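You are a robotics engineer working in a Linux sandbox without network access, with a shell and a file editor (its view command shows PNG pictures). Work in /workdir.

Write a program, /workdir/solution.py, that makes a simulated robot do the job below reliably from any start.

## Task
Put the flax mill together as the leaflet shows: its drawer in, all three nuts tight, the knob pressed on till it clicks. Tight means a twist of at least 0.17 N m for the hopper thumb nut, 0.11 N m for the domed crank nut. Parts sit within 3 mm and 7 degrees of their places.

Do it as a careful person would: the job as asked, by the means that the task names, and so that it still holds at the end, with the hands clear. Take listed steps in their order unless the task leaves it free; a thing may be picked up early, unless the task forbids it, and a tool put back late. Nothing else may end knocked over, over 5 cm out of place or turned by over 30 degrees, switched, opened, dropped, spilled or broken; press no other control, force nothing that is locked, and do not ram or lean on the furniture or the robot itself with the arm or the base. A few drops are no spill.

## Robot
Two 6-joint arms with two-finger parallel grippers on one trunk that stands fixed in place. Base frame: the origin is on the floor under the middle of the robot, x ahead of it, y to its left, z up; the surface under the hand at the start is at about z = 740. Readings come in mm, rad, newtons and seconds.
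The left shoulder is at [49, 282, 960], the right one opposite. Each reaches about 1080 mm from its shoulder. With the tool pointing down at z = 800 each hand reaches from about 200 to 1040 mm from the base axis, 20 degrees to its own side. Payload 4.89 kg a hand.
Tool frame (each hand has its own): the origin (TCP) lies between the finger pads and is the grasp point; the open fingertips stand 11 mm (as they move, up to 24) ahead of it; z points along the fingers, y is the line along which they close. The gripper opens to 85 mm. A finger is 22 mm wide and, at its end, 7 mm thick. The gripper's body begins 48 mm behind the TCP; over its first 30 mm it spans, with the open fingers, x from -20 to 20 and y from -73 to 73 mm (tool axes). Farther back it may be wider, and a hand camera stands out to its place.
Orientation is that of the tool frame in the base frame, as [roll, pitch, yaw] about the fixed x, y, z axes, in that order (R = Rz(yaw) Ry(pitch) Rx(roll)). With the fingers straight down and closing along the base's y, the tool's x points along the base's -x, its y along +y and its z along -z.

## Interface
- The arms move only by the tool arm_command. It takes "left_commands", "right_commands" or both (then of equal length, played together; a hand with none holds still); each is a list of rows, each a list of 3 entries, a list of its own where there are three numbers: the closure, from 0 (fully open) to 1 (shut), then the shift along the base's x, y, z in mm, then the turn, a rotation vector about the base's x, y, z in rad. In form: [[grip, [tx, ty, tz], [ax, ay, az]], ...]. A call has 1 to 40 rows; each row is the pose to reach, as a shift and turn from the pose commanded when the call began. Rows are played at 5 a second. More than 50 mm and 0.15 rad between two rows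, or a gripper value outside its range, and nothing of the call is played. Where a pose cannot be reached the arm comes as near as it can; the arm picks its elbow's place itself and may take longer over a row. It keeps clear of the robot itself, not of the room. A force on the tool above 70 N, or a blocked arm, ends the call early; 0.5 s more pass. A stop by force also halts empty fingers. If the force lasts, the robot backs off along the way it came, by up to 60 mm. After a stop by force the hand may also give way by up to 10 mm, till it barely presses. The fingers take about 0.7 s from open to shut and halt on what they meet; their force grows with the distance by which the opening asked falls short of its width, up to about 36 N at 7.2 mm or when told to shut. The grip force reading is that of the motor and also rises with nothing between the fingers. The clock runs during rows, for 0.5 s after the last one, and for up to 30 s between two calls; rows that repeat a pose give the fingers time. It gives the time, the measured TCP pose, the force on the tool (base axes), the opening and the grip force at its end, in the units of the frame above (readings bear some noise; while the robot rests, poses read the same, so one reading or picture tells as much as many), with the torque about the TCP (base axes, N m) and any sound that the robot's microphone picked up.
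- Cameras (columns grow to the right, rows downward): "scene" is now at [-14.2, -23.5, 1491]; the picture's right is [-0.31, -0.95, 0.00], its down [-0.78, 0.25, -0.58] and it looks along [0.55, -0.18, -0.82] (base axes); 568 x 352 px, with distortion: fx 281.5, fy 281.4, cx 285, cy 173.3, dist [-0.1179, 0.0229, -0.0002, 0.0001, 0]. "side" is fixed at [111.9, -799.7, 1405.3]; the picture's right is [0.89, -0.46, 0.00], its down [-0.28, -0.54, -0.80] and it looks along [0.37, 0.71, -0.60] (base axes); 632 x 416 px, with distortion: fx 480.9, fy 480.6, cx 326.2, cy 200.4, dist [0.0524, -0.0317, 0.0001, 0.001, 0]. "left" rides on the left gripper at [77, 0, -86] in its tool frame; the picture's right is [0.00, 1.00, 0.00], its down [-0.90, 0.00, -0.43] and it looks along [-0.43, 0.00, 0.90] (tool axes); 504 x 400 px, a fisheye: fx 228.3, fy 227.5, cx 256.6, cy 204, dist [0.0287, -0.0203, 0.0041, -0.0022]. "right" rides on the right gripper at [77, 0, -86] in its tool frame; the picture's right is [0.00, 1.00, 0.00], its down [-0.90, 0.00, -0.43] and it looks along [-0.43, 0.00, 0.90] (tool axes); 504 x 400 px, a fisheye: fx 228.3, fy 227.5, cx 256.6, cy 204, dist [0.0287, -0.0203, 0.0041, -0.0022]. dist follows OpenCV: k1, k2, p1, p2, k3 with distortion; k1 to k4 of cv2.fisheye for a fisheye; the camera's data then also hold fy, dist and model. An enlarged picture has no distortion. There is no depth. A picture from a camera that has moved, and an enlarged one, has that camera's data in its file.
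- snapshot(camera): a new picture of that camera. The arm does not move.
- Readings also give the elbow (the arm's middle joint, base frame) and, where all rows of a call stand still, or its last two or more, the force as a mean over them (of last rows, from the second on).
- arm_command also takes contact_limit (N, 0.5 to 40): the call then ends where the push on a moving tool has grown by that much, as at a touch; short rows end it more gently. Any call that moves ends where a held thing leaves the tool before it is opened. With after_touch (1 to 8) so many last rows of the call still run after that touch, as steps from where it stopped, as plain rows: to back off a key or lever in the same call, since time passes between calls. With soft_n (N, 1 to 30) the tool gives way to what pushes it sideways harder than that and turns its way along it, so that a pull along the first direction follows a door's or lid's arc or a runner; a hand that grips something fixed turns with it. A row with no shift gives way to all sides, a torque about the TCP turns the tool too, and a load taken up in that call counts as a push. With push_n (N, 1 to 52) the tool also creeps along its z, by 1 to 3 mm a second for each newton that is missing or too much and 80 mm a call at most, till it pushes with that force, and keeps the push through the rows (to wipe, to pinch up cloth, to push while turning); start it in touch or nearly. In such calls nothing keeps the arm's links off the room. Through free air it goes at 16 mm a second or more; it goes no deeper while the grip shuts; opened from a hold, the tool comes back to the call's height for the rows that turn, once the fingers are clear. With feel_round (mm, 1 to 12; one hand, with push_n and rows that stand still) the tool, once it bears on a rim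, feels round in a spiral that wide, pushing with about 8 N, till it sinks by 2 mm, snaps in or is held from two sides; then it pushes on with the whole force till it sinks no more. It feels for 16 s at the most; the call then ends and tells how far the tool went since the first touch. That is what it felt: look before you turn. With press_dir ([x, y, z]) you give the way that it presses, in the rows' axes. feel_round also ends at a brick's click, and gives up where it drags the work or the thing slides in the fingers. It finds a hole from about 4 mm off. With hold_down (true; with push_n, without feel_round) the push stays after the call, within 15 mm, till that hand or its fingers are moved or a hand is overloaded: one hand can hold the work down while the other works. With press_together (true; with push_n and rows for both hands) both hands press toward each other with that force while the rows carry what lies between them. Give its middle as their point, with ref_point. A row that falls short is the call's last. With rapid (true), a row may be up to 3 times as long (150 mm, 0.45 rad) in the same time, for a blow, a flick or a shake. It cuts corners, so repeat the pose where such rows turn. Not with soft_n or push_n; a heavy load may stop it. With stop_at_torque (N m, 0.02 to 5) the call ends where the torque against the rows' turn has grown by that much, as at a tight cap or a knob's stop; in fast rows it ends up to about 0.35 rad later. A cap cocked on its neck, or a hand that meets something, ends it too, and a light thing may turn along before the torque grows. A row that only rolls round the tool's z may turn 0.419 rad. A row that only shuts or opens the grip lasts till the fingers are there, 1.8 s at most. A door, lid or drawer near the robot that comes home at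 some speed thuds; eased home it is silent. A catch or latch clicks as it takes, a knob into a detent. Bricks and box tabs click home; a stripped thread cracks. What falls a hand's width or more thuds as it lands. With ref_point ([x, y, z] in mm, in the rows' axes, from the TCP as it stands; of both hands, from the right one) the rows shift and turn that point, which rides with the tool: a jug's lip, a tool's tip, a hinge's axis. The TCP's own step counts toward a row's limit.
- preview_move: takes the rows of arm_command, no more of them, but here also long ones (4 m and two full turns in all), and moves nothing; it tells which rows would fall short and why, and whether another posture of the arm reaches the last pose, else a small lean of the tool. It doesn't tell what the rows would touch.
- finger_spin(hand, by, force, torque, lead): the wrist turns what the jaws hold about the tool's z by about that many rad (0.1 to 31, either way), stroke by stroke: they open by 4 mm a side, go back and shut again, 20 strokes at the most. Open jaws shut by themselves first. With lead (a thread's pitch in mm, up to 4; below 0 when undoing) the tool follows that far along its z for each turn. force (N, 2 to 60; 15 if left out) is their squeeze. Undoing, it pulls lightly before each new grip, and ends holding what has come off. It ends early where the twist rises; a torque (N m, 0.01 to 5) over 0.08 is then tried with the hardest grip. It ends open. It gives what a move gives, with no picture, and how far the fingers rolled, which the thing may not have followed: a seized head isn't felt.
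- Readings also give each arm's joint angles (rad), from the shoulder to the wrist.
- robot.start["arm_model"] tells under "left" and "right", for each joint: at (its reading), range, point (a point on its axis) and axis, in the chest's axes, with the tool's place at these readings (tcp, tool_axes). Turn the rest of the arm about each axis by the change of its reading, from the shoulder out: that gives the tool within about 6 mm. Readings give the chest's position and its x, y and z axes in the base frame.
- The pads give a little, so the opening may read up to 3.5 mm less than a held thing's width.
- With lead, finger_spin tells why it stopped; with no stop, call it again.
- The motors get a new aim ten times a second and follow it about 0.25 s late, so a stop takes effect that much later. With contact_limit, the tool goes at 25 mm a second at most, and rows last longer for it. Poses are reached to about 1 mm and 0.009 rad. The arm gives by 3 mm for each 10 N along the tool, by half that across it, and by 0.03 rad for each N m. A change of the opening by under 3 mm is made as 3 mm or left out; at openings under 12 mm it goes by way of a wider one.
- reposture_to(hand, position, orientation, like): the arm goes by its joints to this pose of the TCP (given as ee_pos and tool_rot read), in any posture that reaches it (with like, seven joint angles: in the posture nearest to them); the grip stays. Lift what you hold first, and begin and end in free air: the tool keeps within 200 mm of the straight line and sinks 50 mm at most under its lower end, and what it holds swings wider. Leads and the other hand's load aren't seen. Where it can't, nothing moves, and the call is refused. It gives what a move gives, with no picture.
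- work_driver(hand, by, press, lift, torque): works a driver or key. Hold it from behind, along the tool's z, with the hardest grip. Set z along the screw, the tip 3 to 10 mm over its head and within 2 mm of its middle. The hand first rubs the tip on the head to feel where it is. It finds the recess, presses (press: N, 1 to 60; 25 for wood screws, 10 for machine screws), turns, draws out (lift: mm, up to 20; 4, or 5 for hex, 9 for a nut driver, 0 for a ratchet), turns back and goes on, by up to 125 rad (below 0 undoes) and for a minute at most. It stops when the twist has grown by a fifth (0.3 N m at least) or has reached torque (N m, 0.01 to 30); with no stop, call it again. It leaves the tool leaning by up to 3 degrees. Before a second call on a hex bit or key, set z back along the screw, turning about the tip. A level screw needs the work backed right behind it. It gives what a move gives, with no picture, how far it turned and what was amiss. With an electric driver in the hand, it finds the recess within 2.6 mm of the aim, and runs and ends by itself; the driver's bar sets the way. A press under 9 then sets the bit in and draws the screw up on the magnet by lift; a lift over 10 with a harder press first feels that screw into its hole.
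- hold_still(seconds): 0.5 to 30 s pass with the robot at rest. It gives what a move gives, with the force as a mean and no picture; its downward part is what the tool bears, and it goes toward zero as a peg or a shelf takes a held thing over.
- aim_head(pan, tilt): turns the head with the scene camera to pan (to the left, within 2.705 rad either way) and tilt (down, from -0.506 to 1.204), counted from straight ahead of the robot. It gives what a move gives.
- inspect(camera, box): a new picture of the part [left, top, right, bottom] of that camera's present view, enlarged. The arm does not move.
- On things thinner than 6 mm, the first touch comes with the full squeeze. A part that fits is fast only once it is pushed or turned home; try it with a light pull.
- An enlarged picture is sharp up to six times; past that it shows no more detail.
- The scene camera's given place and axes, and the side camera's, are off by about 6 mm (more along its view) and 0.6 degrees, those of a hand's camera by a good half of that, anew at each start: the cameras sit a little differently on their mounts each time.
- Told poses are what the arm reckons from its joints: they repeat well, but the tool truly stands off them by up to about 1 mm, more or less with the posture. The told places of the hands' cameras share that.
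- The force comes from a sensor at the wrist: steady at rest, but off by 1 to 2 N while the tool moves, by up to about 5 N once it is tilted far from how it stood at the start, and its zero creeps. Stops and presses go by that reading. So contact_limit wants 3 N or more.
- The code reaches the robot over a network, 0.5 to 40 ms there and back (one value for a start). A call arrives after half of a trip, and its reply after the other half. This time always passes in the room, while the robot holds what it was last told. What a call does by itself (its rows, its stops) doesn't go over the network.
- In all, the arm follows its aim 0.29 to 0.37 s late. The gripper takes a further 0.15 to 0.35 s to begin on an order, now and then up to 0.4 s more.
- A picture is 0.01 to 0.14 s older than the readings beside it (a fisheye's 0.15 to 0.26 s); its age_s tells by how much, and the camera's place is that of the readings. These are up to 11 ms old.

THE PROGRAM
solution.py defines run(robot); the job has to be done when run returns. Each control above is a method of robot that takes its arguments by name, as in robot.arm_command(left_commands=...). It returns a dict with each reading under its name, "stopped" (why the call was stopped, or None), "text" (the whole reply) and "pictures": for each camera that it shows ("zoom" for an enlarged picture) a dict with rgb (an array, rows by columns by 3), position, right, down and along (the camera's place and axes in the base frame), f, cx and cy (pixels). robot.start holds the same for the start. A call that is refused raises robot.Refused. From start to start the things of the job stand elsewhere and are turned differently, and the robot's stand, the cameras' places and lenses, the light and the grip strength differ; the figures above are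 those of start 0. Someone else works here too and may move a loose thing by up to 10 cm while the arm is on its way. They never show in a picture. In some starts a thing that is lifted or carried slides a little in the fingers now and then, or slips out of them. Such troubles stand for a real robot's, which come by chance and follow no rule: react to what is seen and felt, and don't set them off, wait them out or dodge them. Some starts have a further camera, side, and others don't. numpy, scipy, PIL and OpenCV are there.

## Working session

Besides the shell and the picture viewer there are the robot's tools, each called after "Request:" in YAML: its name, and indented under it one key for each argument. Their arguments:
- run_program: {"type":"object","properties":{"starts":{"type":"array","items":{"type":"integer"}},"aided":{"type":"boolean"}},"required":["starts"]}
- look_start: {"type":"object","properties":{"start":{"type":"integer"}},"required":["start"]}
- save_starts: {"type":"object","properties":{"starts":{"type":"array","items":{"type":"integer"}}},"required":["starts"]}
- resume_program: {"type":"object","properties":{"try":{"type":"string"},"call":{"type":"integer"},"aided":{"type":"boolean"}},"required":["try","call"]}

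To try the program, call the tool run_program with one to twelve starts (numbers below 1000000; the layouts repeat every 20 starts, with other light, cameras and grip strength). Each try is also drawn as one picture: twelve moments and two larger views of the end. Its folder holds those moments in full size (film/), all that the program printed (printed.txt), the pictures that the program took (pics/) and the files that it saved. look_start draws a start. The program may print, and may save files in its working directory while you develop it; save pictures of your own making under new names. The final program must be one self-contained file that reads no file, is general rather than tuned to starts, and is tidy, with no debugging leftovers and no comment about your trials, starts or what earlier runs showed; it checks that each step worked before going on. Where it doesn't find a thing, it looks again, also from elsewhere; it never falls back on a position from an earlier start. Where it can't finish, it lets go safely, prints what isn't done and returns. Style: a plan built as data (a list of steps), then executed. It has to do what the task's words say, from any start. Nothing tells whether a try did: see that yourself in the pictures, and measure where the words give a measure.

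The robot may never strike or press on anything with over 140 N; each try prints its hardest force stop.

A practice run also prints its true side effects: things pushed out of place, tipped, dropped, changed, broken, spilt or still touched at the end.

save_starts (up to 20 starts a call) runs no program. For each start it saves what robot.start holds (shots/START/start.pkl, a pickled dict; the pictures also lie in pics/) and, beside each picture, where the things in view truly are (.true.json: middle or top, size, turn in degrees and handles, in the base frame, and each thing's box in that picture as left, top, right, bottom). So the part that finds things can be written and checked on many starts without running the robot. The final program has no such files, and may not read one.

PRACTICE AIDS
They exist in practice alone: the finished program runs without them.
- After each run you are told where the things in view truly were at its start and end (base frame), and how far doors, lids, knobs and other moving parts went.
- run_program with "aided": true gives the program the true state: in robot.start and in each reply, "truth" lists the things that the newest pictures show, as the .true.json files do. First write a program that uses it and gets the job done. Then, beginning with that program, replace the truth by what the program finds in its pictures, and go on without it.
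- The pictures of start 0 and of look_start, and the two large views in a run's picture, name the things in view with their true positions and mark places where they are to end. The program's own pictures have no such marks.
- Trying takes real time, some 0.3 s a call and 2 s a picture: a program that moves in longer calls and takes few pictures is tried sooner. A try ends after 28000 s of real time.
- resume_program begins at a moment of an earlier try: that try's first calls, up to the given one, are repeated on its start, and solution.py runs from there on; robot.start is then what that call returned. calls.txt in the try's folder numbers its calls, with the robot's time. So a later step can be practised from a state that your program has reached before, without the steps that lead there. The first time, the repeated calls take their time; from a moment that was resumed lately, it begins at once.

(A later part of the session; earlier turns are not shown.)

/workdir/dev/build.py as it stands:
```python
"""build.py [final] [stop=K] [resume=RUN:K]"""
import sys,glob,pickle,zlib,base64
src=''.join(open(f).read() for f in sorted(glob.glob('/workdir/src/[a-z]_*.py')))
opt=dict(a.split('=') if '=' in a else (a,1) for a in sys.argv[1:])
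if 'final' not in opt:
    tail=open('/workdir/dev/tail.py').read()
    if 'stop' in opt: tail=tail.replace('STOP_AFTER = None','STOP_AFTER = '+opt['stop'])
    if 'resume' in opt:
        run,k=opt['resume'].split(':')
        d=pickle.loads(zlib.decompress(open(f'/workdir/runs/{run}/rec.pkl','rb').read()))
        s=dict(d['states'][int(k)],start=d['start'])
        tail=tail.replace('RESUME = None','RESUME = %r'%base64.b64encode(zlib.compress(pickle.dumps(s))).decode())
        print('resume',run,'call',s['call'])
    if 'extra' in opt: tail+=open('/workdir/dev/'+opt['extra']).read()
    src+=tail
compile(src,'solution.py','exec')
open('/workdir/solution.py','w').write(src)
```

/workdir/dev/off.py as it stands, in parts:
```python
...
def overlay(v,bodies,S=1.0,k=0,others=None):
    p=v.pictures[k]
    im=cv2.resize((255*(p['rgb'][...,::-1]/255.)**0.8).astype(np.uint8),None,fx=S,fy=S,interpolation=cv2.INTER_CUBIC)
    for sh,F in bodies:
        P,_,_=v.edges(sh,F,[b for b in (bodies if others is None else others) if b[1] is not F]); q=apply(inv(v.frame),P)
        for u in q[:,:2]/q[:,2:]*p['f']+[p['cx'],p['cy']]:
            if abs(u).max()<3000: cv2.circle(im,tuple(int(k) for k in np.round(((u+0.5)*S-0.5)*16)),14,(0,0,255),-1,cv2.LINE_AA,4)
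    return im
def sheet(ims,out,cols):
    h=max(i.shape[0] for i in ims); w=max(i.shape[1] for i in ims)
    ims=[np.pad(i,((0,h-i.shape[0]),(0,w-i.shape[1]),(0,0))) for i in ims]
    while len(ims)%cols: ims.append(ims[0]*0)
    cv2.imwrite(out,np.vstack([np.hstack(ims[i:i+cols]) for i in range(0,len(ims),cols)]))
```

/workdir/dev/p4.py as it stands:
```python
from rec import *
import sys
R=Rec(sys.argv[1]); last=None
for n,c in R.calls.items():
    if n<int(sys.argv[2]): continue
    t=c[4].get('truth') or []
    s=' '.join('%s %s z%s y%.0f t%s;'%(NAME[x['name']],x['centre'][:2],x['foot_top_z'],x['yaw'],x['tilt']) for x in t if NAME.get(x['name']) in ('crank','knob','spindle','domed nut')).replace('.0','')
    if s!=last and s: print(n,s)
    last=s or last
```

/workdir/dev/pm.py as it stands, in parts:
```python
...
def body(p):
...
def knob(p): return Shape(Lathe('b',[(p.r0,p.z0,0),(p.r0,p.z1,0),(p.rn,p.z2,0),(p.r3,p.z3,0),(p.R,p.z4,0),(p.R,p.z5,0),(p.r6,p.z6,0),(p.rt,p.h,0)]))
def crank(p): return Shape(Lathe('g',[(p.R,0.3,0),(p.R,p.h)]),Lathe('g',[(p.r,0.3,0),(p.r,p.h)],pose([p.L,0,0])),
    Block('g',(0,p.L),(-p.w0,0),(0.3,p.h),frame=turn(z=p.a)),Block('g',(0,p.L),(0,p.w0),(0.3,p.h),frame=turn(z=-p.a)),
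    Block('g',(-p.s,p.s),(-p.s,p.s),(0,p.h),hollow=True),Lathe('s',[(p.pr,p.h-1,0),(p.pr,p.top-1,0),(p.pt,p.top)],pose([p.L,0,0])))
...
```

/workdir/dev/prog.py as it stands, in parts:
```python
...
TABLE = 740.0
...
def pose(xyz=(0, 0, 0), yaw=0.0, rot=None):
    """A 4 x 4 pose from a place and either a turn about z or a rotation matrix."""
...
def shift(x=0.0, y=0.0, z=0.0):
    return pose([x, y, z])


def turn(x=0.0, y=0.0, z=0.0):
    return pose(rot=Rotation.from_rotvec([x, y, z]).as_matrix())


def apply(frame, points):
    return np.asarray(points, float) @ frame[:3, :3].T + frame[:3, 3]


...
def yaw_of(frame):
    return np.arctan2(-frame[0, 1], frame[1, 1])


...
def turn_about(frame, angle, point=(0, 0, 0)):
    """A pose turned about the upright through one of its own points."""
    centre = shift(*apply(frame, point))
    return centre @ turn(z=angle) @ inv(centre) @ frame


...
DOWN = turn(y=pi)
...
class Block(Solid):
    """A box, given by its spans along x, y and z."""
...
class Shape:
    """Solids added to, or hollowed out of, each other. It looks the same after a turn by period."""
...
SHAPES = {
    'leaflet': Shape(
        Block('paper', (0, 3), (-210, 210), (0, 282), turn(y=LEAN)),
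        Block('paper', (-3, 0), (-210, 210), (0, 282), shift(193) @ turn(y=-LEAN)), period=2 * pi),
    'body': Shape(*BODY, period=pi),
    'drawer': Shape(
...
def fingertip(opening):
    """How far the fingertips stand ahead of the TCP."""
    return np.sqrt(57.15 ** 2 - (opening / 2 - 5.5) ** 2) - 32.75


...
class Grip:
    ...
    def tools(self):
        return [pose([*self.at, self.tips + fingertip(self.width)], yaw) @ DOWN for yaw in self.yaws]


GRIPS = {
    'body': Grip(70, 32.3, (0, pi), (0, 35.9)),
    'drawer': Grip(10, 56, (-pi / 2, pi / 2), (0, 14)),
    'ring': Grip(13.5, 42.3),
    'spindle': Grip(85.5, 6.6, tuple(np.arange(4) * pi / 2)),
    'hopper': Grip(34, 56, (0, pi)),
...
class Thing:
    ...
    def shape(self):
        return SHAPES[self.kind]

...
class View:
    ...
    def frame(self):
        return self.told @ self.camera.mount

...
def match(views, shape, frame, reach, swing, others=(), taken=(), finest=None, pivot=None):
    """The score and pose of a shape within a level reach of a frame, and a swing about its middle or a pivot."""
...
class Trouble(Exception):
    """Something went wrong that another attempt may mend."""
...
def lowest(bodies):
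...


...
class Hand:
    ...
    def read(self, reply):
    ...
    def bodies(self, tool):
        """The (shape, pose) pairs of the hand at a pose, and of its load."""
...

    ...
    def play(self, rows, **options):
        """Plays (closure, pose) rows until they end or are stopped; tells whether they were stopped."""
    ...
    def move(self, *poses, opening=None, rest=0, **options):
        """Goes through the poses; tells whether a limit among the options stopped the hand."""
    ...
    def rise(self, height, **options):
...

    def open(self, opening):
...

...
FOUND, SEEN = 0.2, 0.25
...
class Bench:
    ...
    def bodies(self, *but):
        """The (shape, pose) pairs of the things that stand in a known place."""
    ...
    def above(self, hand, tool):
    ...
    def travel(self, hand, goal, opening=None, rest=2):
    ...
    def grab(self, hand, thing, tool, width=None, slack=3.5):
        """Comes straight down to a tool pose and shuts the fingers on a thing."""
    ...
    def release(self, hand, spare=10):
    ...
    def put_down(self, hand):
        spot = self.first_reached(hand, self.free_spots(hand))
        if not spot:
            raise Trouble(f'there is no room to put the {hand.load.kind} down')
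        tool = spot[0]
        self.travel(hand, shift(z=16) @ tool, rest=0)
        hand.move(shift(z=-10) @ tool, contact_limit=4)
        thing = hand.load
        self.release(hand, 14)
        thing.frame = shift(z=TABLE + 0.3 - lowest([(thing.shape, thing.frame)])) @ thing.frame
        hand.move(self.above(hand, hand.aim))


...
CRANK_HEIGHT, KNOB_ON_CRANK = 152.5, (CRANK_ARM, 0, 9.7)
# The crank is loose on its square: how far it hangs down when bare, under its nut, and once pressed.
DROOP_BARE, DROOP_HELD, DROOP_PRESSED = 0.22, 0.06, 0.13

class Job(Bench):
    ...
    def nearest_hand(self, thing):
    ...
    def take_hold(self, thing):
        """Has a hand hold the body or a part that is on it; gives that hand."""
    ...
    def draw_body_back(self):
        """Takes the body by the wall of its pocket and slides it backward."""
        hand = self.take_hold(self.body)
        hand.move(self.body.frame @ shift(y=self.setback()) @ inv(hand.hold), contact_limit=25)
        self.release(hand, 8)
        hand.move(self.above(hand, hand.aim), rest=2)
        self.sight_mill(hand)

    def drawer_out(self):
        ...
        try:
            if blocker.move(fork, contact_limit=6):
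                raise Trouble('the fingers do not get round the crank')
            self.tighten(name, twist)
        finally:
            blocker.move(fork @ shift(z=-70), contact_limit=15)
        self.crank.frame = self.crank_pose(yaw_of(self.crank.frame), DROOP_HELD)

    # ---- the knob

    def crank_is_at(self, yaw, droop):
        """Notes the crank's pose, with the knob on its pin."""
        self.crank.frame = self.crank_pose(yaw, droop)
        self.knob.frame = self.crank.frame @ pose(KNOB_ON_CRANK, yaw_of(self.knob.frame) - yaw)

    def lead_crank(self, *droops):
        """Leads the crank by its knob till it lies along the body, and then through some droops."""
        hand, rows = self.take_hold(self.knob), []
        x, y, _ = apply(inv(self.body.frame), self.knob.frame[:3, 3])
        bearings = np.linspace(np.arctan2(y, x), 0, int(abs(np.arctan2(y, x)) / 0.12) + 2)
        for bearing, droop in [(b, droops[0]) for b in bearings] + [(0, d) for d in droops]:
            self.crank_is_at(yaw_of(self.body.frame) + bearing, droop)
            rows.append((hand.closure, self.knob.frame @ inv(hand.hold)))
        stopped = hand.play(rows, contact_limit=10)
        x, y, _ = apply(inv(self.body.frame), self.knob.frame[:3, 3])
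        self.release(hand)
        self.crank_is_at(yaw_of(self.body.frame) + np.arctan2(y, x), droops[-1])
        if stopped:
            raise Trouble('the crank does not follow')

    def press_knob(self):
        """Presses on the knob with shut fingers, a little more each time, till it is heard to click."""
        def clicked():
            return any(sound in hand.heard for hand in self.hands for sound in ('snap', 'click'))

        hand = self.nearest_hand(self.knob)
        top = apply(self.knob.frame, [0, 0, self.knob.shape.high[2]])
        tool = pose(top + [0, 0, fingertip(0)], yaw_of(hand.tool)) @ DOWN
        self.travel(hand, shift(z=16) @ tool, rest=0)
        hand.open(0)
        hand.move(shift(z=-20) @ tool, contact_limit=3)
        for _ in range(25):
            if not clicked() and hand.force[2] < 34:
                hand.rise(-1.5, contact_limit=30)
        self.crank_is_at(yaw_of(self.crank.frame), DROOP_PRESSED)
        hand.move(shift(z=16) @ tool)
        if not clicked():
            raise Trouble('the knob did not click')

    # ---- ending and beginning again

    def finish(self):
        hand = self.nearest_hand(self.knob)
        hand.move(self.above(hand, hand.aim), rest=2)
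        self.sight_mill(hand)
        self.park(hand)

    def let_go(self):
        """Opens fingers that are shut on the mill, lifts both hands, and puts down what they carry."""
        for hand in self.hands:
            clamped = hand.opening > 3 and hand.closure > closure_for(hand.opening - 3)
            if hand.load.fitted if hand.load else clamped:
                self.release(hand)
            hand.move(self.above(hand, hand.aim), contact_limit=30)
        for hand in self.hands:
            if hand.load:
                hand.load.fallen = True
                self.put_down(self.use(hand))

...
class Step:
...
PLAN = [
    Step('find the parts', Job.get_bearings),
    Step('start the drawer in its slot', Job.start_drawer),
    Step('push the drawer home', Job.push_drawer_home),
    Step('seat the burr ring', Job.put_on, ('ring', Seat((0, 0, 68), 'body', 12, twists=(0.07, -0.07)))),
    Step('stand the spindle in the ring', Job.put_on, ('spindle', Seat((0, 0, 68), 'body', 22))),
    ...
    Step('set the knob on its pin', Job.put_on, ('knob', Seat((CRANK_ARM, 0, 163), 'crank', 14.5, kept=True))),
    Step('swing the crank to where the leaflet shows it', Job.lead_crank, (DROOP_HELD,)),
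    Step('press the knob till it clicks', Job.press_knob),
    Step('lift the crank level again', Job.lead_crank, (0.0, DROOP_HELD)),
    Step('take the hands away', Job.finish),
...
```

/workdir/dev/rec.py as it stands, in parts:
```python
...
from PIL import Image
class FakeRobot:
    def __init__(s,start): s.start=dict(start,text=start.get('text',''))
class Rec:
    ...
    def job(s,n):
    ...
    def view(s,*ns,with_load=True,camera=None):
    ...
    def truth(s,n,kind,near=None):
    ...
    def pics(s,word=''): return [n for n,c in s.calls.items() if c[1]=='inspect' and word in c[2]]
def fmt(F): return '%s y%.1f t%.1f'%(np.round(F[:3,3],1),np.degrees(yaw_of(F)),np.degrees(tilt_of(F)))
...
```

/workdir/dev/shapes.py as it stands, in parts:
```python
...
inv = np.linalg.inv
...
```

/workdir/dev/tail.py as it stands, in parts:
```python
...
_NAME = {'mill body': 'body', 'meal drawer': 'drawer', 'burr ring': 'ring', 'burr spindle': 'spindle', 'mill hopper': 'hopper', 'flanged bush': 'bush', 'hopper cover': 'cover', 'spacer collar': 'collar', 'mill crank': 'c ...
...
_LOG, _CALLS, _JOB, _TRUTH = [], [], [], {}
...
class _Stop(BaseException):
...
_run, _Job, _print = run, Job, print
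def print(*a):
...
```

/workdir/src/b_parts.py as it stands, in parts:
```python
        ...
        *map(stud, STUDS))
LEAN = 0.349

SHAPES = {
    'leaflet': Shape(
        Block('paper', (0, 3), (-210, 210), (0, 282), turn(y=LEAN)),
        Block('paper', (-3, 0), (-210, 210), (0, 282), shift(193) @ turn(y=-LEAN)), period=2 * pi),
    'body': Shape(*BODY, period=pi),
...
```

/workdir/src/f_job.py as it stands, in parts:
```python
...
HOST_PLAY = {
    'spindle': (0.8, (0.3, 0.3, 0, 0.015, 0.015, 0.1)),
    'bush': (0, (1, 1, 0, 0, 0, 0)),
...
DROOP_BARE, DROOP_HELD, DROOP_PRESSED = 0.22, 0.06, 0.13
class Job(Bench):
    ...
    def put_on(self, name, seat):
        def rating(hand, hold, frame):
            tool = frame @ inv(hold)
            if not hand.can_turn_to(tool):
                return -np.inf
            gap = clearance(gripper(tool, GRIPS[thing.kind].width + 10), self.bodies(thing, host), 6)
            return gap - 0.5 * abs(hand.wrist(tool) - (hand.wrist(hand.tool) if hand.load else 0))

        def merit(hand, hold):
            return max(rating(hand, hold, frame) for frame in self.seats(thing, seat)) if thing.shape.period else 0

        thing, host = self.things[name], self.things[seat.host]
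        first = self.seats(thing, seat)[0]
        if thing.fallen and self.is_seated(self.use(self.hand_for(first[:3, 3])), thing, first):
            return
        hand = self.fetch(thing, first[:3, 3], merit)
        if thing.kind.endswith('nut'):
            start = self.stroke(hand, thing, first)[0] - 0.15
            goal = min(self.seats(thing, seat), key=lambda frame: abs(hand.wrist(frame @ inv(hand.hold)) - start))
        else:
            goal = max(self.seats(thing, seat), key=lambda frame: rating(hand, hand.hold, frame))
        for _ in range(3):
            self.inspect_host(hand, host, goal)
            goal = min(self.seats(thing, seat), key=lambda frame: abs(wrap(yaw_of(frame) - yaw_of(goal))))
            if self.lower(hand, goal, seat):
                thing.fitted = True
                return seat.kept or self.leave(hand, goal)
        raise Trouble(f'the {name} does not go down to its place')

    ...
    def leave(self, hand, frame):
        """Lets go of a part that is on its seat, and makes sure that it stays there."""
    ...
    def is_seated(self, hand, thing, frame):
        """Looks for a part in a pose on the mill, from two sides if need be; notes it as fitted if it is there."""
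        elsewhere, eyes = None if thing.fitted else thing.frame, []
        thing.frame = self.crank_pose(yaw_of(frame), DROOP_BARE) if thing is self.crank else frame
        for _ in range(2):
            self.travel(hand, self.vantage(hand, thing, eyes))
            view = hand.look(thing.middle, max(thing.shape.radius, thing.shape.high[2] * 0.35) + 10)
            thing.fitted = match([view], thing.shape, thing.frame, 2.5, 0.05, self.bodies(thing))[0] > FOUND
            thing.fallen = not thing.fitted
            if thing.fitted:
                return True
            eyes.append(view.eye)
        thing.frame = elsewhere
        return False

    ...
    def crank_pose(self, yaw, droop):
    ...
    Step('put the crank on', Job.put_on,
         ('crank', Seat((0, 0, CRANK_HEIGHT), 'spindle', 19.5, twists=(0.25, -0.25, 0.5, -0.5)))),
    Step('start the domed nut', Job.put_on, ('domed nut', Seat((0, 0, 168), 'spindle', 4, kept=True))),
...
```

```bash
cd /workdir/dev && cat > l1.py <<'E'
from rec import *
r=Rec('024_start7')
vs=[r.view(*range(a,a+4)) for a in (3,7,13,17)]
T=r.truth(13,'leaflet'); T=T if T is not None else r.truth(17,'leaflet')
print(fmt(T))
sh=SHAPES['leaflet']
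for name,F in (('true',T),('wrong',shift(53.5)@T)):
    print(name,match(vs,sh,F,8,0.02,finest=2.5)[0],[round(match([v],sh,F,8,0.02,finest=2.5)[0],2) for v in vs])
ims=[]
for v in vs[1:3]:
    for k in (0,1,2,3):
        ims.append(cv2.resize(overlay(v,[(sh,T)],1,k),(330,330)))
sheet(ims,'/workdir/pics/l1.png',4)
E
sed -i 's/        vars(job).update(st\[.job.\])/        vars(job).update(st["job"]); job.turner=next((h for h in job.hands if h.side==st.get("turner")),None)/; s/class FakeRobot:/class FakeRobot:\n    Refused=Exception/' rec.py; python3 l1.py
```

```text
[646.5  65.7 740. ] y-1.0 t0.0
true 0.3358708918094635 [0.25, 0.15, 0.2, 0.43]
wrong 0.3462073504924774 [0.12, 0.11, 0.37, 0.47]
```

View /workdir/pics/l1.png

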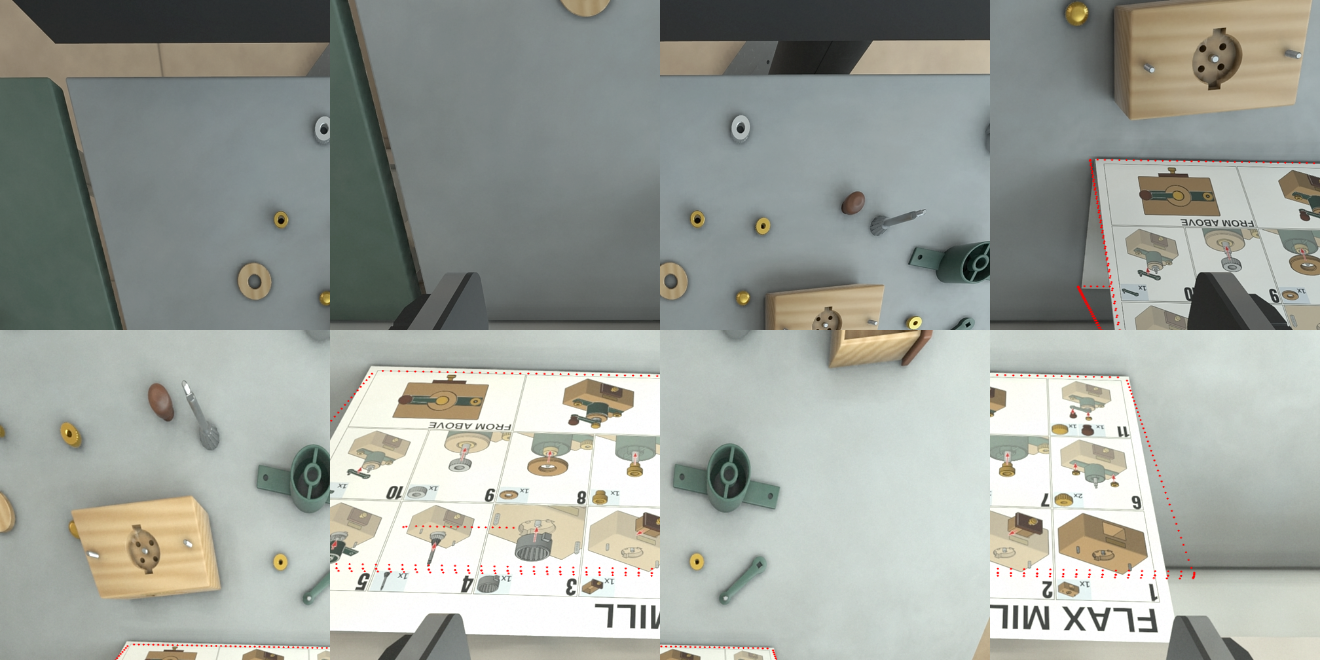

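```bash
cd /workdir/dev && cat > l2.py <<'E'
from rec import *
def leaf(top,h=265.5,back=193):
    a=np.arctan2(top,h); b=np.arctan2(back-top,h)
    return Shape(Block('paper',(0,2),(-210,210),(0,np.hypot(top,h)),turn(y=a)),Block('paper',(-2,0),(-210,210),(0,np.hypot(back-top,h)),shift(back)@turn(y=-b)),period=2*pi)
if __name__=='__main__':
  for run in ('024_start7','024_start5'):
    r=Rec(run); cams=[h.camera for h in r.job(r.pics()[30]).hands]
    vs=[r.view(*range(a,a+4),camera=cams[k%2]) for k,a in enumerate((3,7,13,17))]
    T=r.truth(13,'leaflet'); T=T if T is not None else r.truth(17,'leaflet')
    print([x for x in r.calls[13][4]['truth'] if x['name']=='leaflet'])
    for top in range(96,160,6):
        s,F=match(vs,leaf(top),T,8,0.02,finest=2.0); print(top,round(s,2),(F-T)[:2,3])
E
python3 l2.py
```

```text
[{'name': 'leaflet', 'centre': [743.0, 64.0, 873.0], 'size': [420.0, 193.0, 265.0], 'yaw': -91.0, 'tilt': 0, 'foot_top_z': [740.0, 1005.0]}]
96 0.39 [ 1.32 -2.  ]
102 0.38 [0.64 0.  ]
108 0.37 [1.32 0.  ]
114 0.43 [1.32 0.  ]
120 0.39 [2. 0.]
126 0.4 [0.64 0.  ]
132 0.4 [0.64 0.  ]
138 0.42 [0.64 0.  ]
144 0.43 [6.6 0. ]
150 0.55 [0. 0.]
156 0.46 [-6.6  0. ]
[{'name': 'leaflet', 'centre': [723.0, 121.0, 873.0], 'size': [420.0, 193.0, 265.0], 'yaw': -99.0, 'tilt': 0, 'foot_top_z': [740.0, 1005.0]}]
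96 0.29 [ 2.64 -1.96]
102 0.27 [ 0.64 -3.32]
108 0.25 [ 0.64 -1.32]
114 0.28 [ 1.32 -1.32]
120 0.29 [ 2.64 -1.32]
126 0.28 [ 0.64 -1.32]
132 0.28 [21.12  2.64]
138 0.32 [2.64 0.  ]
144 0.34 [2.6 0. ]
150 0.44 [2.64 2.  ]
156 0.38 [-4.64  0.  ]
```

```bash
cd /workdir && python3 - <<'E'
def sub(f,a,b):
    s=open(f).read(); assert s.count(a)==1,(f,a,s.count(a)); open(f,'w').write(s.replace(a,b))
B,F='/workdir/src/b_parts.py','/workdir/src/f_job.py'
sub(B,"LEAN = 0.349\n","")
sub(B,"""Block('paper', (0, 3), (-210, 210), (0, 282), turn(y=LEAN)),
        Block('paper', (-3, 0), (-210, 210), (0, 282), shift(193) @ turn(y=-LEAN)), period=2 * pi),""","""Block('paper', (0, 2), (-210, 210), (0, 305), turn(y=0.514)),
        Block('paper', (-2, 0), (-210, 210), (0, 269), shift(193) @ turn(y=-0.16)), period=2 * pi),""")
sub(F,"'spindle': (0.8, (0.3, 0.3, 0, 0.015, 0.015, 0.1)),","'spindle': (0, (0.3, 0.3, 0, 0.015, 0.015, 0.03)),")
sub(F,"twists=(0.25, -0.25, 0.5, -0.5)","twists=(0.25, -0.25, 0.5, -0.5, 0.75)")
sub(F,"return seat.kept or self.leave(hand, goal)","return seat.kept or self.leave(hand, pose(goal[:3, 3], yaw_of(thing.frame)))")
sub(F,"""            thing.fitted = match([view], thing.shape, thing.frame, 2.5, 0.05, self.bodies(thing))[0] > FOUND
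            thing.fallen = not thing.fitted
            if thing.fitted:
                return True
""","""            score, seen = match([view], thing.shape, thing.frame, 2.5, 0.25, self.bodies(thing), pivot=(0, 0, 0))
            thing.fitted, thing.fallen = score > FOUND, score <= FOUND
            if thing.fitted:
                thing.frame = self.crank_pose(yaw_of(seen), DROOP_BARE) if thing is self.crank else frame
                return True
""")
E
cd dev && cat > l3.py <<'E'
from rec import *
for d in sorted(glob.glob('/workdir/runs/02[024]_start*')):
    try: r=Rec(os.path.basename(d))
    except Exception as e: print(d,'no'); continue
    vs=[r.view(*range(a,a+4)) for a in (3,7,13,17)]
    T=[r.truth(n,'leaflet') for n in (13,17,3,7)]; T=[t for t in T if t is not None][0]
    t=time.time(); s,F=match(vs,SHAPES['leaflet'],shift(700,0,TABLE),250,0.45,finest=2.5)
    s2=[match(vs[:2],SHAPES['leaflet'],shift(700,0,TABLE),250,0.45,finest=2.5)]
    print(os.path.basename(d),round(s,2),(F-T)[:2,3],round(np.degrees(yaw_of(F)-yaw_of(T)),1),'| first two',round(s2[0][0],2),(s2[0][1]-T)[:2,3],'%.1fs'%(time.time()-t))
E
python3 l3.py; cd ..; python3 dev/lg.py 024_start7 395 490 | grep -v PIC | cut -c1-150 | tail -52; python3 dev/p4.py 024_start7 440 | cut -c1-220 | awk 'NR<9 || NR>15'
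```

```text
020_start0 0.4 [-0.19  1.15] -0.5 | first two 0.18 [-0.04  0.75] 3.6s
020_start13 0.42 [4.71 0.86] -0.3 | first two 0.27 [4.71 0.86] 3.5s
020_start17 0.59 [-3.51  2.83] -0.0 | first two 0.29 [-1.01  2.83] 3.6s
020_start19 0.42 [ 0.46 -3.07] 1.6 | first two 0.27 [-77.5    6.08] 3.5s
020_start2 0.41 [ 5.71 -3.77] 0.4 | first two 0.32 [ 5.71 -3.77] 3.5s
020_start4 0.45 [1.96 1.12] -1.3 | first two 0.39 [4.51 0.24] 3.6s
/workdir/runs/020_start5 no
020_start7 0.48 [0.73 3.09] -0.6 | first two 0.3 [0.73 5.59] 3.6s
020_start8 0.44 [1.45 2.58] -0.7 | first two 0.45 [1.31 3.81] 3.5s
   = sight True knob [343.4 -17. 740.] y0.0 t0.0 ERR [-0.6 -0. 0.] y0.0 tt0
#444 t976 pick>grab R4 [343.4 -16.9 778.2] y45 o41.6 F[-0.2 -0.4 1.2] contact=5
#445 t978 pick>grab>open R1 [343.5 -16.9 778.3] y45 o27.9 F[-0.3 -0.3 1.3]
      match knob 0.43 moved [-0.5 0.4 0.]
   = pick True score 0.46 knob [342.9 -16.7 740.] y44.7 t0.0 ERR [-1.1 0.3 0.] y0.0 tt0 HOLD [-0.3 -0.3 22.3]
#447 t981 inspect_host>travel R11 [395.9 47.8 971.2] y33 o27.9 F[-0.5 -0.7 0.9]
      match mill 0.25 moved [0. -0.1 0.]
   = sight_mill body [479. -54.8 740.2] y93.7 t0.3 ERR [1. 0.2 0.2] y-0.3 tt0
      match crank 0.39 moved [-0.2 0.8 0.]
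   = inspect_host crank [478.1 -54.3 893.3] y126.3 t3.5 ERR [1.3 -0.7 5.3] y0.3 tt3
#450 t986 lower R7 [435.3 4.2 961.1] y34 o27.9 F[0. -0.7 1.1]
   = sight_load slid [0. 39.] knob [434.7 4.9 922.4] y33.7 t0.3 ERR [-0.3 0.9 -0.6] y0.0 tt0 HOLD [0.3 -0. 22.1]
#452 t988 lower R4 [435. 4.5 935.9] y34 o27.9 F[-1. 0.3 3.6] contact=5
PRINT Done: set the knob on its pin.
STEP 17 swing the crank to where the leaflet shows it
#453 t991 lead_crank R7 [474.2 18.7 937.3] y34 o27.9 F[-1. -0.1 1.4] contact=10
#454 t992 lead_crank>release>open R1 [474.2 18.7 937.3] y34 o37.6 F[-0.5 -0.6 0.9]
PRINT Done: swing the crank to where the leaflet shows it.
STEP 18 press the knob till it clicks
#455 t993 press_knob>travel R4 [473.7 19.2 971.3] y34 o37.6 F[0.2 -0.5 0.8]
#456 t995 press_knob>open R1 [473.7 19.2 971.3] y34 o0.0 F[0.1 -0.5 1.1]
#457 t996 press_knob R1 [473.7 19.5 951.7] y34 o0.0 F[0.1 0.2 2.3] contact=3 STOP 1 (right): TOUCH
#458 t997 press_knob>rise R1 [473.6 19.6 951.4] y34 o0.0 F[0. -0.2 2.8] contact=30
#459 t998 press_knob>rise R1 [474. 19.7 950.7] y34 o0.0 F[-0.3 0.9 4.3] contact=30
#460 t999 press_knob>rise R1 [474.3 19.7 950.] y34 o0.0 F[-0.1 1.1 5.8] contact=30
#461 t1000 press_knob>rise R1 [474. 19.9 949.5] y34 o0.0 F[-0.1 2.8 8.3] contact=30
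#462 t1001 press_knob>rise R1 [474.5 20.1 948.7] y34 o0.0 F[-0.8 2.6 10.] contact=30
#463 t1001 press_knob>rise R1 [473.9 20.6 948.3] y34 o0.0 F[-0.4 2.5 10.8] contact=30
#464 t1002 press_knob>rise R1 [474.4 20.9 947.4] y34 o0.0 F[-0.1 4.4 13.3] contact=30
#465 t1003 press_knob>rise R1 [474.1 21. 947.] y34 o0.0 F[-0.4 4.8 14.8] contact=30
#466 t1004 press_knob>rise R1 [474.4 21.2 946.2] y34 o0.0 F[-0.7 4.5 17.2] contact=30
#467 t1005 press_knob>rise R1 [474. 21.6 945.2] y34 o0.0 F[-0.8 4.7 18.6] contact=30
#468 t1006 press_knob>rise R1 [474.1 22.3 944.7] y34 o0.0 F[-0.8 6.6 19.8] contact=30 heard: snap
#469 t1006 press_knob R1 [474.1 18. 970.9] y34 o0.0 F[0. -0.3 0.3]
PRINT Done: press the knob till it clicks.
STEP 19 lift the crank level again
#470 t1010 lead_crank>take_hold>park>travel R12 [399.8 -499.9 1089.5] y-0 o0.0 F[0.1 -0.3 1.7]
#472 t1013 lead_crank>take_hold>travel L14 [492.7 -6.7 972.] y-56 o42.0 F[-0.1 -0.1 0.1]
      match mill 0.32 moved [-0.6 0. 0.]
   = sight_mill body [478.2 -54.6 740.2] y93.6 t0.3 ERR [0.2 0.4 0.2] y-0.4 tt0
#474 t1017 lead_crank>take_hold L4 [473.1 23. 956.8] y-57 o42.0 F[-0.2 0.4 0.3]
#475 t1019 lead_crank>take_hold>grab L4 [472.9 22.8 932.] y-57 o42.0 F[-0.8 0. 0.7] contact=5
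#476 t1020 lead_crank>take_hold>grab>open L1 [472.9 23. 932.] y-57 o27.9 F[-0.6 0.5 0.8]
#477 t1022 lead_crank L4 [472.4 20. 936.7] y-56 o27.9 F[0. -0.4 -0.7] contact=10
#478 t1023 lead_crank>release>open L1 [472.4 20. 936.7] y-56 o37.6 F[-0.2 -0.5 0.2]
PRINT Done: lift the crank level again.
STEP 20 take the hands away
#479 t1024 finish L3 [472.6 20. 970.3] y-56 o37.6 F[0.1 -0.2 0.2]
      match mill 0.31 moved [0. -0.6 0.]
   = sight_mill body [478.2 -54.7 740.2] y93.9 t0.3 ERR [0.2 0.3 0.2] y-0.1 tt0
#481 t1029 finish>park>travel L11 [400.1 499.5 1090.1] y0 o37.6 F[0.4 -0.5 0.4]
PRINT Done: take the hands away.
440 spindle [478, -55] z[808, 912] y-150 t1; crank [456, -25] z[888, 919] y126 t3; domed nut [478, -54] z[902, 920] y113 t1; knob [344, -17] z[740, 773] y-156 t0;
447 spindle [478, -55] z[808, 912] y-150 t1; crank [456, -25] z[888, 919] y126 t3; domed nut [478, -54] z[902, 920] y113 t1; knob [396, 48] z[933, 966] y-167 t0;
450 spindle [478, -55] z[808, 912] y-150 t1; crank [456, -25] z[888, 919] y126 t3; domed nut [478, -54] z[902, 920] y113 t1; knob [435, 4] z[923, 955] y-167 t0;
452 spindle [478, -55] z[808, 913] y-149 t1; crank [456, -25] z[886, 919] y126 t5; domed nut [478, -55] z[903, 921] y114 t1; knob [435, 5] z[898, 930] y-167 t0;
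453 spindle [478, -55] z[808, 912] y179 t0; crank [476, -18] z[888, 919] y93 t3; domed nut [478, -55] z[902, 920] y82 t0; knob [475, 18] z[898, 933] y-167 t3;
454 spindle [478, -55] z[808, 913] y179 t1; crank [476, -18] z[887, 919] y93 t4; domed nut [478, -55] z[902, 920] y82 t1; knob [474, 19] z[897, 932] y-166 t4;
457 spindle [478, -55] z[809, 914] y180 t1; crank [477, -17] z[883, 920] y92 t8; domed nut [478, -54] z[903, 921] y83 t1; knob [475, 19] z[894, 929] y-166 t4;
458 spindle [478, -55] z[809, 914] y-180 t1; crank [477, -17] z[883, 920] y92 t8; domed nut [478, -54] z[903, 921] y83 t1; knob [475, 19] z[894, 929] y-166 t4;
466 spindle [478, -55] z[810, 915] y-179 t1; crank [477, -16] z[877, 921] y92 t12; domed nut [478, -53] z[904, 922] y85 t1; knob [475, 21] z[887, 923] y-166 t8;
467 spindle [478, -55] z[810, 915] y-178 t1; crank [477, -16] z[877, 921] y92 t13; domed nut [478, -53] z[904, 922] y85 t1; knob [475, 21] z[886, 923] y-166 t8;
468 spindle [478, -54] z[810, 915] y-178 t1; crank [477, -16] z[876, 921] y92 t13; domed nut [478, -53] z[904, 923] y85 t2; knob [475, 21] z[885, 922] y-166 t10;
469 spindle [478, -55] z[809, 914] y-178 t1; crank [477, -17] z[883, 920] y93 t7; domed nut [478, -54] z[903, 921] y86 t1; knob [475, 20] z[891, 928] y-166 t7;
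476 spindle [478, -55] z[809, 914] y-177 t1; crank [476, -17] z[883, 920] y94 t7; domed nut [478, -54] z[903, 921] y87 t1; knob [474, 20] z[891, 928] y-165 t7;
477 spindle [478, -55] z[808, 913] y-177 t1; crank [476, -18] z[888, 919] y94 t4; domed nut [478, -55] z[902, 920] y87 t1; knob [473, 18] z[897, 931] y-164 t4;
478 spindle [479, -55] z[809, 914] y-177 t1; crank [476, -17] z[884, 920] y94 t7; domed nut [479, -54] z[903, 921] y87 t1; knob [473, 20] z[892, 928] y-164 t7;Traceback (most recent call last):
  File "/workdir/dev/l3.py", line 6, in <module>
    T=[r.truth(n,'leaflet') for n in (13,17,3,7)]; T=[t for t in T if t is not None][0]
                                                     ~~~~~~~~~~~~~~~~~~~~~~~~~~~~~~~^^^
IndexError: list index out of range
```

```bash
cd /workdir && cat > dev/x_lev.py <<'E'

def _tr(tag, hand):
    r=_CALLS[-1][4]
    if not any(x['name']=='mill crank' for x in r['truth']): r=hand.robot.snapshot(camera='scene')
    _print(tag, ' '.join('%s %s z%s t%s;'%(_NAME[x['name']][:4],x['centre'][:2],x['foot_top_z'],x['tilt']) for x in r['truth'] if _NAME.get(x['name']) in ('crank','collar','spindle','bush')).replace('.0',''), hand.force)

def _exp(self, *a):
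    def lead(hand, droops, tag, each=False):
        rows=[]
        for d in droops:
            self.crank_is_at(yaw_of(self.body.frame), d)
            rows.append((hand.closure, self.knob.frame @ inv(hand.hold)))
        hand.play(rows, contact_limit=10); _tr(tag, hand)
    def regrab(hand, d):
        self.crank_is_at(yaw_of(self.body.frame), d)
        tool=self.knob.frame @ GRIPS['knob'].tools()[0]
        tool=turn_about(tool, yaw_of(hand.tool)-yaw_of(tool))
        self.grab(hand, self.knob, tool)
    hand=self.take_hold(self.knob); _tr('held', hand)
    for name, ds, spare in (('A level', (0.06,0,0,0), 10), ('B over', (0.06,0,-0.05,-0.1,-0.1,-0.05,0,0), 10), ('C over,0.06', (0,-0.1,-0.1,0,0.03,0.06,0.06), 10), ('D 0.03 small', (0,-0.05,0,0.03,0.03), 4), ('E 0.08', (0,-0.05,0,0.04,0.08,0.08), 4)):
        lead(hand, ds, name)
        self.release(hand, spare); _tr('  open', hand)
        hand.robot.hold_still(seconds=5); _tr('  later', hand)
        hand.open(42)
        regrab(hand, 0.1)
    self.release(hand, 14)
    hand.rise(45); hand.open(0)
    tool=pose(self.things['domed nut'].frame[:3,3]+[0,0,18+fingertip(0)], yaw_of(hand.tool))@DOWN
    hand.move(shift(z=hand.aim[2,3]-tool[2,3])@tool, shift(z=8)@tool)
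    hand.move(shift(z=-5)@tool, contact_limit=3); _tr('touch', hand)
    for k in range(4):
        hand.rise(-1.5, contact_limit=20); _tr('press', hand)
    for k in range(7):
        hand.rise(1.0, contact_limit=20)
    _tr('eased', hand)
    hand.rise(15); hand.robot.hold_still(seconds=10); _tr('off', hand)
    raise _Stop()
PLAN[19]=Step('exp',_exp,())
E
python3 dev/build.py resume=024_start7:19 extra=x_lev.py
```

```text
resume 024_start7 call 469
```

Request:
resume_program:
  try: "024_start7"
  call: 469
  aided: true

```text
start 7: the program ran to its end; ended at 1113 s after 55 calls; force stops 0; side effects: none; picture: runs/025_start7/film.png
truly, at the start (base frame, mm): mill body middle [514.0, -50.0, 789.0], turned 95.0 degrees; burr ring middle [260.0, 188.0, 751.0], turned 162.0 degrees; burr spindle middle [369.0, 39.0, 792.0], turned -159.0 degrees; mill hopper middle [425.0, 181.0, 766.0], turned -99.0 degrees; flanged bush middle [363.0, -255.0, 751.0], turned -13.0 degrees; hopper cover middle [451.0, -302.0, 744.0], turned 7.0 degrees; spacer collar middle [254.0, -192.0, 745.0], turned 88.0 degrees; mill crank middle [548.0, 210.0, 752.0], turned -48.0 degrees; meal drawer middle [273.0, 366.0, 761.0], turned -175.0 degrees; hopper thumb nut middle [371.0, -151.0, 747.0], turned -29.0 degrees; hopper thumb nut middle [520.0, 137.0, 747.0], turned -15.0 degrees; domed crank nut middle [477.0, -176.0, 749.0], turned 35.0 degrees; crank knob middle [344.0, -17.0, 756.0], turned -156.0 degrees; leaflet middle [743.0, 64.0, 873.0], turned -91.0 degrees
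truly, at the end (base frame, mm): mill body middle [479.0, -55.0, 789.0], turned 94.0 degrees; burr ring middle [479.0, -55.0, 819.0], turned 95.0 degrees; burr spindle middle [479.0, -55.0, 860.0], turned -175.0 degrees; mill hopper middle [479.0, -55.0, 846.0], turned -86.0 degrees; flanged bush middle [479.0, -55.0, 871.0], turned 7.0 degrees; hopper cover middle [478.0, -55.0, 876.0], turned 25.0 degrees; spacer collar middle [479.0, -55.0, 888.0], turned 97.0 degrees; mill crank middle [475.0, -18.0, 903.0], turned 95.0 degrees; meal drawer middle [498.0, -54.0, 773.0], turned 94.0 degrees; hopper thumb nut middle [483.0, -121.0, 833.0], turned -146.0 degrees; hopper thumb nut middle [474.0, 11.0, 833.0], turned -65.0 degrees; domed crank nut middle [479.0, -54.0, 911.0], turned 88.0 degrees; crank knob middle [472.0, 19.0, 914.0], turned -162.0 degrees; leaflet middle [763.0, 65.0, 873.0], turned -87.0 degrees
5; [ 0.9 -0.3  1. ]
C over,0.06 spin [479, -55] z[808, 912] t1; bush [479, -55] z[861, 882] t0; coll [479, -55] z[882, 892] t0; cran [476, -18] z[889, 919] t3; [ 1.  -0.3 -0.1]
  open spin [479, -55] z[808, 913] t1; bush [479, -55] z[861, 882] t0; coll [479, -55] z[882, 893] t0; cran [476, -17] z[887, 919] t5; [ 1.  -0.6  0.8]
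  later spin [479, -55] z[808, 913] t1; bush [479, -55] z[861, 882] t0; coll [479, -55] z[882, 893] t0; cran [476, -17] z[887, 919] t5; [ 1.  -0.6  0.8]
D 0.03 small spin [479, -56] z[808, 912] t0; bush [479, -55] z[861, 882] t0; coll [479, -55] z[882, 892] t0; cran [476, -19] z[891, 918] t2; [ 0.6 -0.5  0.6]
  open spin [479, -55] z[809, 914] t1; bush [479, -55] z[861, 882] t0; coll [479, -55] z[882, 893] t0; cran [476, -18] z[884, 920] t7; [ 1.  -0.6  0.5]
  later spin [479, -55] z[809, 914] t1; bush [479, -55] z[861, 882] t0; coll [479, -55] z[882, 893] t0; cran [476, -18] z[884, 920] t7; [ 1.  -0.6  0.5]
E 0.08 spin [479, -55] z[809, 913] t1; bush [479, -55] z[861, 882] t0; coll [479, -55] z[882, 892] t0; cran [475, -18] z[886, 919] t5; [ 1.  -1.2  0.1]
  open spin [479, -55] z[809, 913] t1; bush [479, -55] z[861, 882] t0; coll [479, -55] z[882, 892] t0; cran [475, -18] z[886, 919] t6; [ 0.8 -0.9  0.9]
  later spin [479, -55] z[809, 913] t1; bush [479, -55] z[861, 882] t0; coll [479, -55] z[882, 892] t0; cran [475, -18] z[886, 919] t6; [ 0.8 -0.9  0.9]
touch spin [479, -55] z[808, 912] t1; bush [479, -55] z[861, 882] t0; coll [479, -55] z[882, 893] t2; cran [475, -18] z[888, 919] t3; [ 0.5 -0.9  2.1]
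press spin [479, -55] z[808, 912] t0; bush [479, -55] z[861, 882] t0; coll [479, -55] z[882, 893] t1; cran [475, -18] z[888, 918] t3; [ 0.3 -1.2  5.3]
press spin [479, -55] z[808, 912] t1; bush [479, -55] z[861, 882] t0; coll [479, -55] z[882, 893] t3; cran [475, -18] z[888, 919] t3; [ 0.1 -1.8  8. ]
press spin [479, -55] z[808, 912] t0; bush [479, -55] z[861, 882] t0; coll [479, -55] z[882, 893] t2; cran [476, -18] z[889, 918] t3; [-0.6 -1.9 11.7]
press spin [479, -55] z[808, 912] t0; bush [479, -55] z[861, 882] t0; coll [479, -55] z[882, 893] t2; cran [476, -18] z[889, 918] t3; [-1.  -2.1 13.8]
eased spin [479, -55] z[808, 912] t1; bush [479, -55] z[861, 882] t0; coll [479, -55] z[882, 894] t4; cran [475, -18] z[888, 919] t4; [ 0.5 -0.7  0.5]
off spin [479, -55] z[808, 912] t1; bush [479, -55] z[861, 882] t0; coll [479, -55] z[882, 894] t4; cran [475, -18] z[888, 919] t4; [ 0.2 -0.8  0.7]
last step 19 calls 524 clock 1113.3 MB 154
```

```bash
cd /workdir && cut -c1-170 runs/025_start7/printed.txt | head -9; python3 - <<'E'
import sys; sys.path.insert(0,'dev')
from rec import *
r=Rec('024_start7')
for n in (300,440,481):
    c=r.calls[n][4]; print(n,[ (k,v) for k,v in c.items() if k in('truth',)][0][1][:20] if n==481 else '')
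E
```

```text
held spin [478, -55] z[809, 914] t1; bush [479, -55] z[861, 882] t0; coll [478, -54] z[881, 895] t7; cran [476, -17] z[883, 920] t7; [0.2 0.7 0.5]
A level spin [478, -55] z[808, 912] t0; bush [479, -55] z[861, 882] t0; coll [479, -55] z[882, 893] t0; cran [475, -19] z[892, 918] t1; [ 0.4 -0.2  0. ]
  open spin [478, -55] z[809, 914] t1; bush [479, -55] z[861, 882] t1; coll [479, -55] z[882, 893] t1; cran [475, -17] z[884, 920] t7; [ 0.3 -0.1  0.2]
  later spin [478, -55] z[809, 914] t1; bush [479, -55] z[861, 882] t1; coll [479, -55] z[882, 893] t1; cran [475, -17] z[884, 920] t7; [ 0.3 -0.1  0.2]
B over spin [478, -55] z[808, 912] t0; bush [479, -55] z[861, 882] t0; coll [479, -55] z[882, 893] t0; cran [476, -19] z[891, 918] t2; [ 0.8 -0.6 -0.4]
  open spin [479, -55] z[808, 913] t1; bush [479, -55] z[861, 882] t1; coll [479, -55] z[882, 893] t1; cran [476, -18] z[886, 919] t5; [ 0.9 -0.3  1. ]
  later spin [479, -55] z[808, 913] t1; bush [479, -55] z[861, 882] t1; coll [479, -55] z[882, 893] t1; cran [476, -18] z[886, 919] t5; [ 0.9 -0.3  1. ]
C over,0.06 spin [479, -55] z[808, 912] t1; bush [479, -55] z[861, 882] t0; coll [479, -55] z[882, 892] t0; cran [476, -18] z[889, 919] t3; [ 1.  -0.3 -0.1]
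  open spin [479, -55] z[808, 913] t1; bush [479, -55] z[861, 882] t0; coll [479, -55] z[882, 893] t0; cran [476, -17] z[887, 919] t5; [ 1.  -0.6  0.8]
300 
440 
481 [{'name': 'mill body', 'centre': [478.0, -55.0, 789.0], 'size': [164.0, 104.0, 99.0], 'yaw': 94.0, 'tilt': 0, 'foot_top_z': [740.0, 839.0]}, {'name': 'burr ring', 'centre': [479.0, -55.0, 819.0], 'size': [42.0, 55.0, 22.0], 'yaw': 95.0, 'tilt': 0, 'foot_top_z': [808.0, 830.0]}, {'name': 'burr spindle', 'centre': [479.0, -55.0, 861.0], 'size': [27.0, 28.0, 104.0], 'yaw': -177.0, 'tilt': 1, 'foot_top_z': [809.0, 914.0]}, {'name': 'mill hopper', 'centre': [479.0, -55.0, 846.0], 'size': [156.0, 56.0, 52.0], 'yaw': -86.0, 'tilt': 0, 'foot_top_z': [820.0, 872.0]}, {'name': 'flanged bush', 'centre': [479.0, -55.0, 871.0], 'size': [21.0, 21.0, 21.0], 'yaw': 6.0, 'tilt': 0, 'foot_top_z': [861.0, 882.0]}, {'name': 'hopper cover', 'centre': [478.0, -55.0, 876.0], 'size': [56.0, 56.0, 9.0], 'yaw': 25.0, 'tilt': 0, 'foot_top_z': [872.0, 881.0]}, {'name': 'spacer collar', 'centre': [479.0, -55.0, 887.0], 'size': [26.0, 26.0, 11.0], 'yaw': 96.0, 'tilt': 1, 'foot_top_z': [882.0, 893.0]}, {'name': 'mill crank', 'centre': [476.0, -17.0, 902.0], 'size': [91.0, 20.0, 25.0], 'yaw': 94.0, 'tilt': 7, 'foot_top_z': [884.0, 920.0]}, {'name': 'meal drawer', 'centre': [498.0, -54.0, 773.0], 'size': [68.0, 120.0, 43.0], 'yaw': 94.0, 'tilt': 0, 'foot_top_z': [752.0, 795.0]}, {'name': 'hopper thumb nut', 'centre': [483.0, -121.0, 833.0], 'size': [22.0, 22.0, 14.0], 'yaw': -146.0, 'tilt': 0, 'foot_top_z': [826.0, 840.0]}, {'name': 'hopper thumb nut', 'centre': [474.0, 11.0, 833.0], 'size': [22.0, 22.0, 14.0], 'yaw': -65.0, 'tilt': 0, 'foot_top_z': [826.0, 840.0]}, {'name': 'domed crank nut', 'centre': [479.0, -54.0, 912.0], 'size': [24.0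, 24.0, 18.0], 'yaw': 87.0, 'tilt': 1, 'foot_top_z': [903.0, 921.0]}, {'name': 'crank knob', 'centre': [473.0, 20.0, 910.0], 'size': [28.0, 28.0, 33.0], 'yaw': -164.0, 'tilt': 7, 'foot_top_z': [892.0, 928.0]}]
```

```bash
cd /workdir && cat > dev/ed.py <<'E'
A,B,C,D,E,F=[f'/workdir/src/{x}.py' for x in ('a_geometry','b_parts','c_vision','d_hand','e_bench','f_job')]
T='/workdir/dev/tail.py'
def sub(f,a,b):
    s=open(f).read(); assert s.count(a)==1,(f,a[:60],s.count(a)); open(f,'w').write(s.replace(a,b))
def cut(f,a,z,b):
    """replace from a up to (not including) z"""
    s=open(f).read(); assert s.count(a)==1,(f,a[:60],s.count(a)); i=s.index(a); j=s.index(z,i+1); open(f,'w').write(s[:i]+b+s[j:])
E
cd dev && python3 - <<'E'
from ed import *
cut(F,"    # ---- the knob\n","    # ---- ending and beginning again",'''    # ---- the knob

    def crank_is_at(self, bearing):
        """Notes how far the crank, with the knob on its pin, stands turned from the body's length."""
        yaw = yaw_of(self.body.frame) + bearing
        self.crank.frame = self.crank_pose(yaw, DROOP_HELD)
        self.knob.frame = self.crank.frame @ pose(KNOB_ON_CRANK, yaw_of(self.knob.frame) - yaw)

    def swing_crank(self):
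        """Leads the crank round by its knob till it lies along the body."""
        def bearing():
            x, y, _ = apply(inv(self.body.frame), self.knob.frame[:3, 3])
            return np.arctan2(y, x)

        hand, rows = self.take_hold(self.knob), []
        for angle in np.linspace(bearing(), 0, int(abs(bearing()) / 0.12) + 2):
            self.crank_is_at(angle)
            rows.append((hand.closure, self.knob.frame @ inv(hand.hold)))
        hand.play(rows + rows[-1:], contact_limit=10)
        self.release(hand)
        self.crank_is_at(bearing())
        if abs(bearing()) > 0.05:
            raise Trouble('the crank does not follow')

    def press_on(self, thing, most, enough=lambda: False):
        """Presses on a part with shut fingers, a little more each time up to a force, and eases off."""
        hand = self.nearest_hand(thing)
        top = apply(thing.frame, [0, 0, thing.shape.high[2]])
        tool = pose(top + [0, 0, fingertip(0)], yaw_of(hand.tool)) @ DOWN
        self.travel(hand, shift(z=16) @ tool, rest=0)
        hand.open(0)
        unloaded = hand.force[2]
        if not hand.move(shift(z=-14) @ tool, contact_limit=3):
            raise Trouble(f'the fingers do not meet the {thing.kind}')
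        for _ in range(25):
            if not enough() and hand.force[2] - unloaded < most:
                hand.rise(-1.5, contact_limit=30)
        hand.play([(hand.closure, shift(z=z) @ hand.aim) for z in np.cumsum(np.linspace(0.4, 1.6, 22))])

    def press_knob(self):
        def clicked():
            return any(sound in hand.heard for hand in self.hands for sound in ('snap', 'click'))

        if not clicked():
            self.press_on(self.knob, 36, clicked)
        if not clicked():
            raise Trouble('the knob did not click')

    def level_crank(self):
        """A press on the knob leaves the crank hanging low; a light one on the nut brings it back up."""
        self.press_on(self.things['domed nut'], 7)

''')
sub(F,"""# The crank is loose on its square: how far it hangs down when bare, under its nut, and once pressed.
DROOP_BARE, DROOP_HELD, DROOP_PRESSED = 0.22, 0.06, 0.13""","""# The crank is loose on its square: how far it hangs down when bare, and under its nut.
DROOP_BARE, DROOP_HELD = 0.22, 0.06""")
sub(F,"Job.lead_crank, (DROOP_HELD,)),","Job.swing_crank),")
sub(F,"Step('lift the crank level again', Job.lead_crank, (0.0, DROOP_HELD)),","Step('level the crank', Job.level_crank),")
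sub(F,"""        self.release(hand, 8)
        hand.move(self.above(hand, hand.aim), rest=2)
""","""        self.release(hand, 8)
        self.body.settle()
        hand.move(self.above(hand, hand.aim), rest=2)
""")
sub(E,"        thing.frame = shift(z=TABLE + 0.3 - lowest([(thing.shape, thing.frame)])) @ thing.frame\n","        thing.settle()\n")
open(B,'a').write('''
    def settle(self):
        """Notes that the thing has come to rest on the table."""
        if self.upright:
            self.frame = pose(self.frame[:3, 3], yaw_of(self.frame))
        foot = apply(self.frame, self.shape.points)[:, 2].min() - self.shape.low[2] * self.upright
        self.frame = shift(z=TABLE - foot) @ self.frame
''')
E
cd .. && python3 - <<'E'
import sys; sys.path.insert(0,'dev')
from off import *
for k,s in SHAPES.items(): print(k, s.low[2].round(2), end='; ')
E
python3 dev/build.py resume=024_start7:17
```

```text
leaflet -0.98; body 0.0; drawer 0.3; hopper 0.3; cover 0.5; crank 0.3; ring 0.5; spindle 0.3; knob 1.7; collar 0.5; thumb nut 0.5; bush 0.5; domed nut 0.3; resume 024_start7 call 452
```

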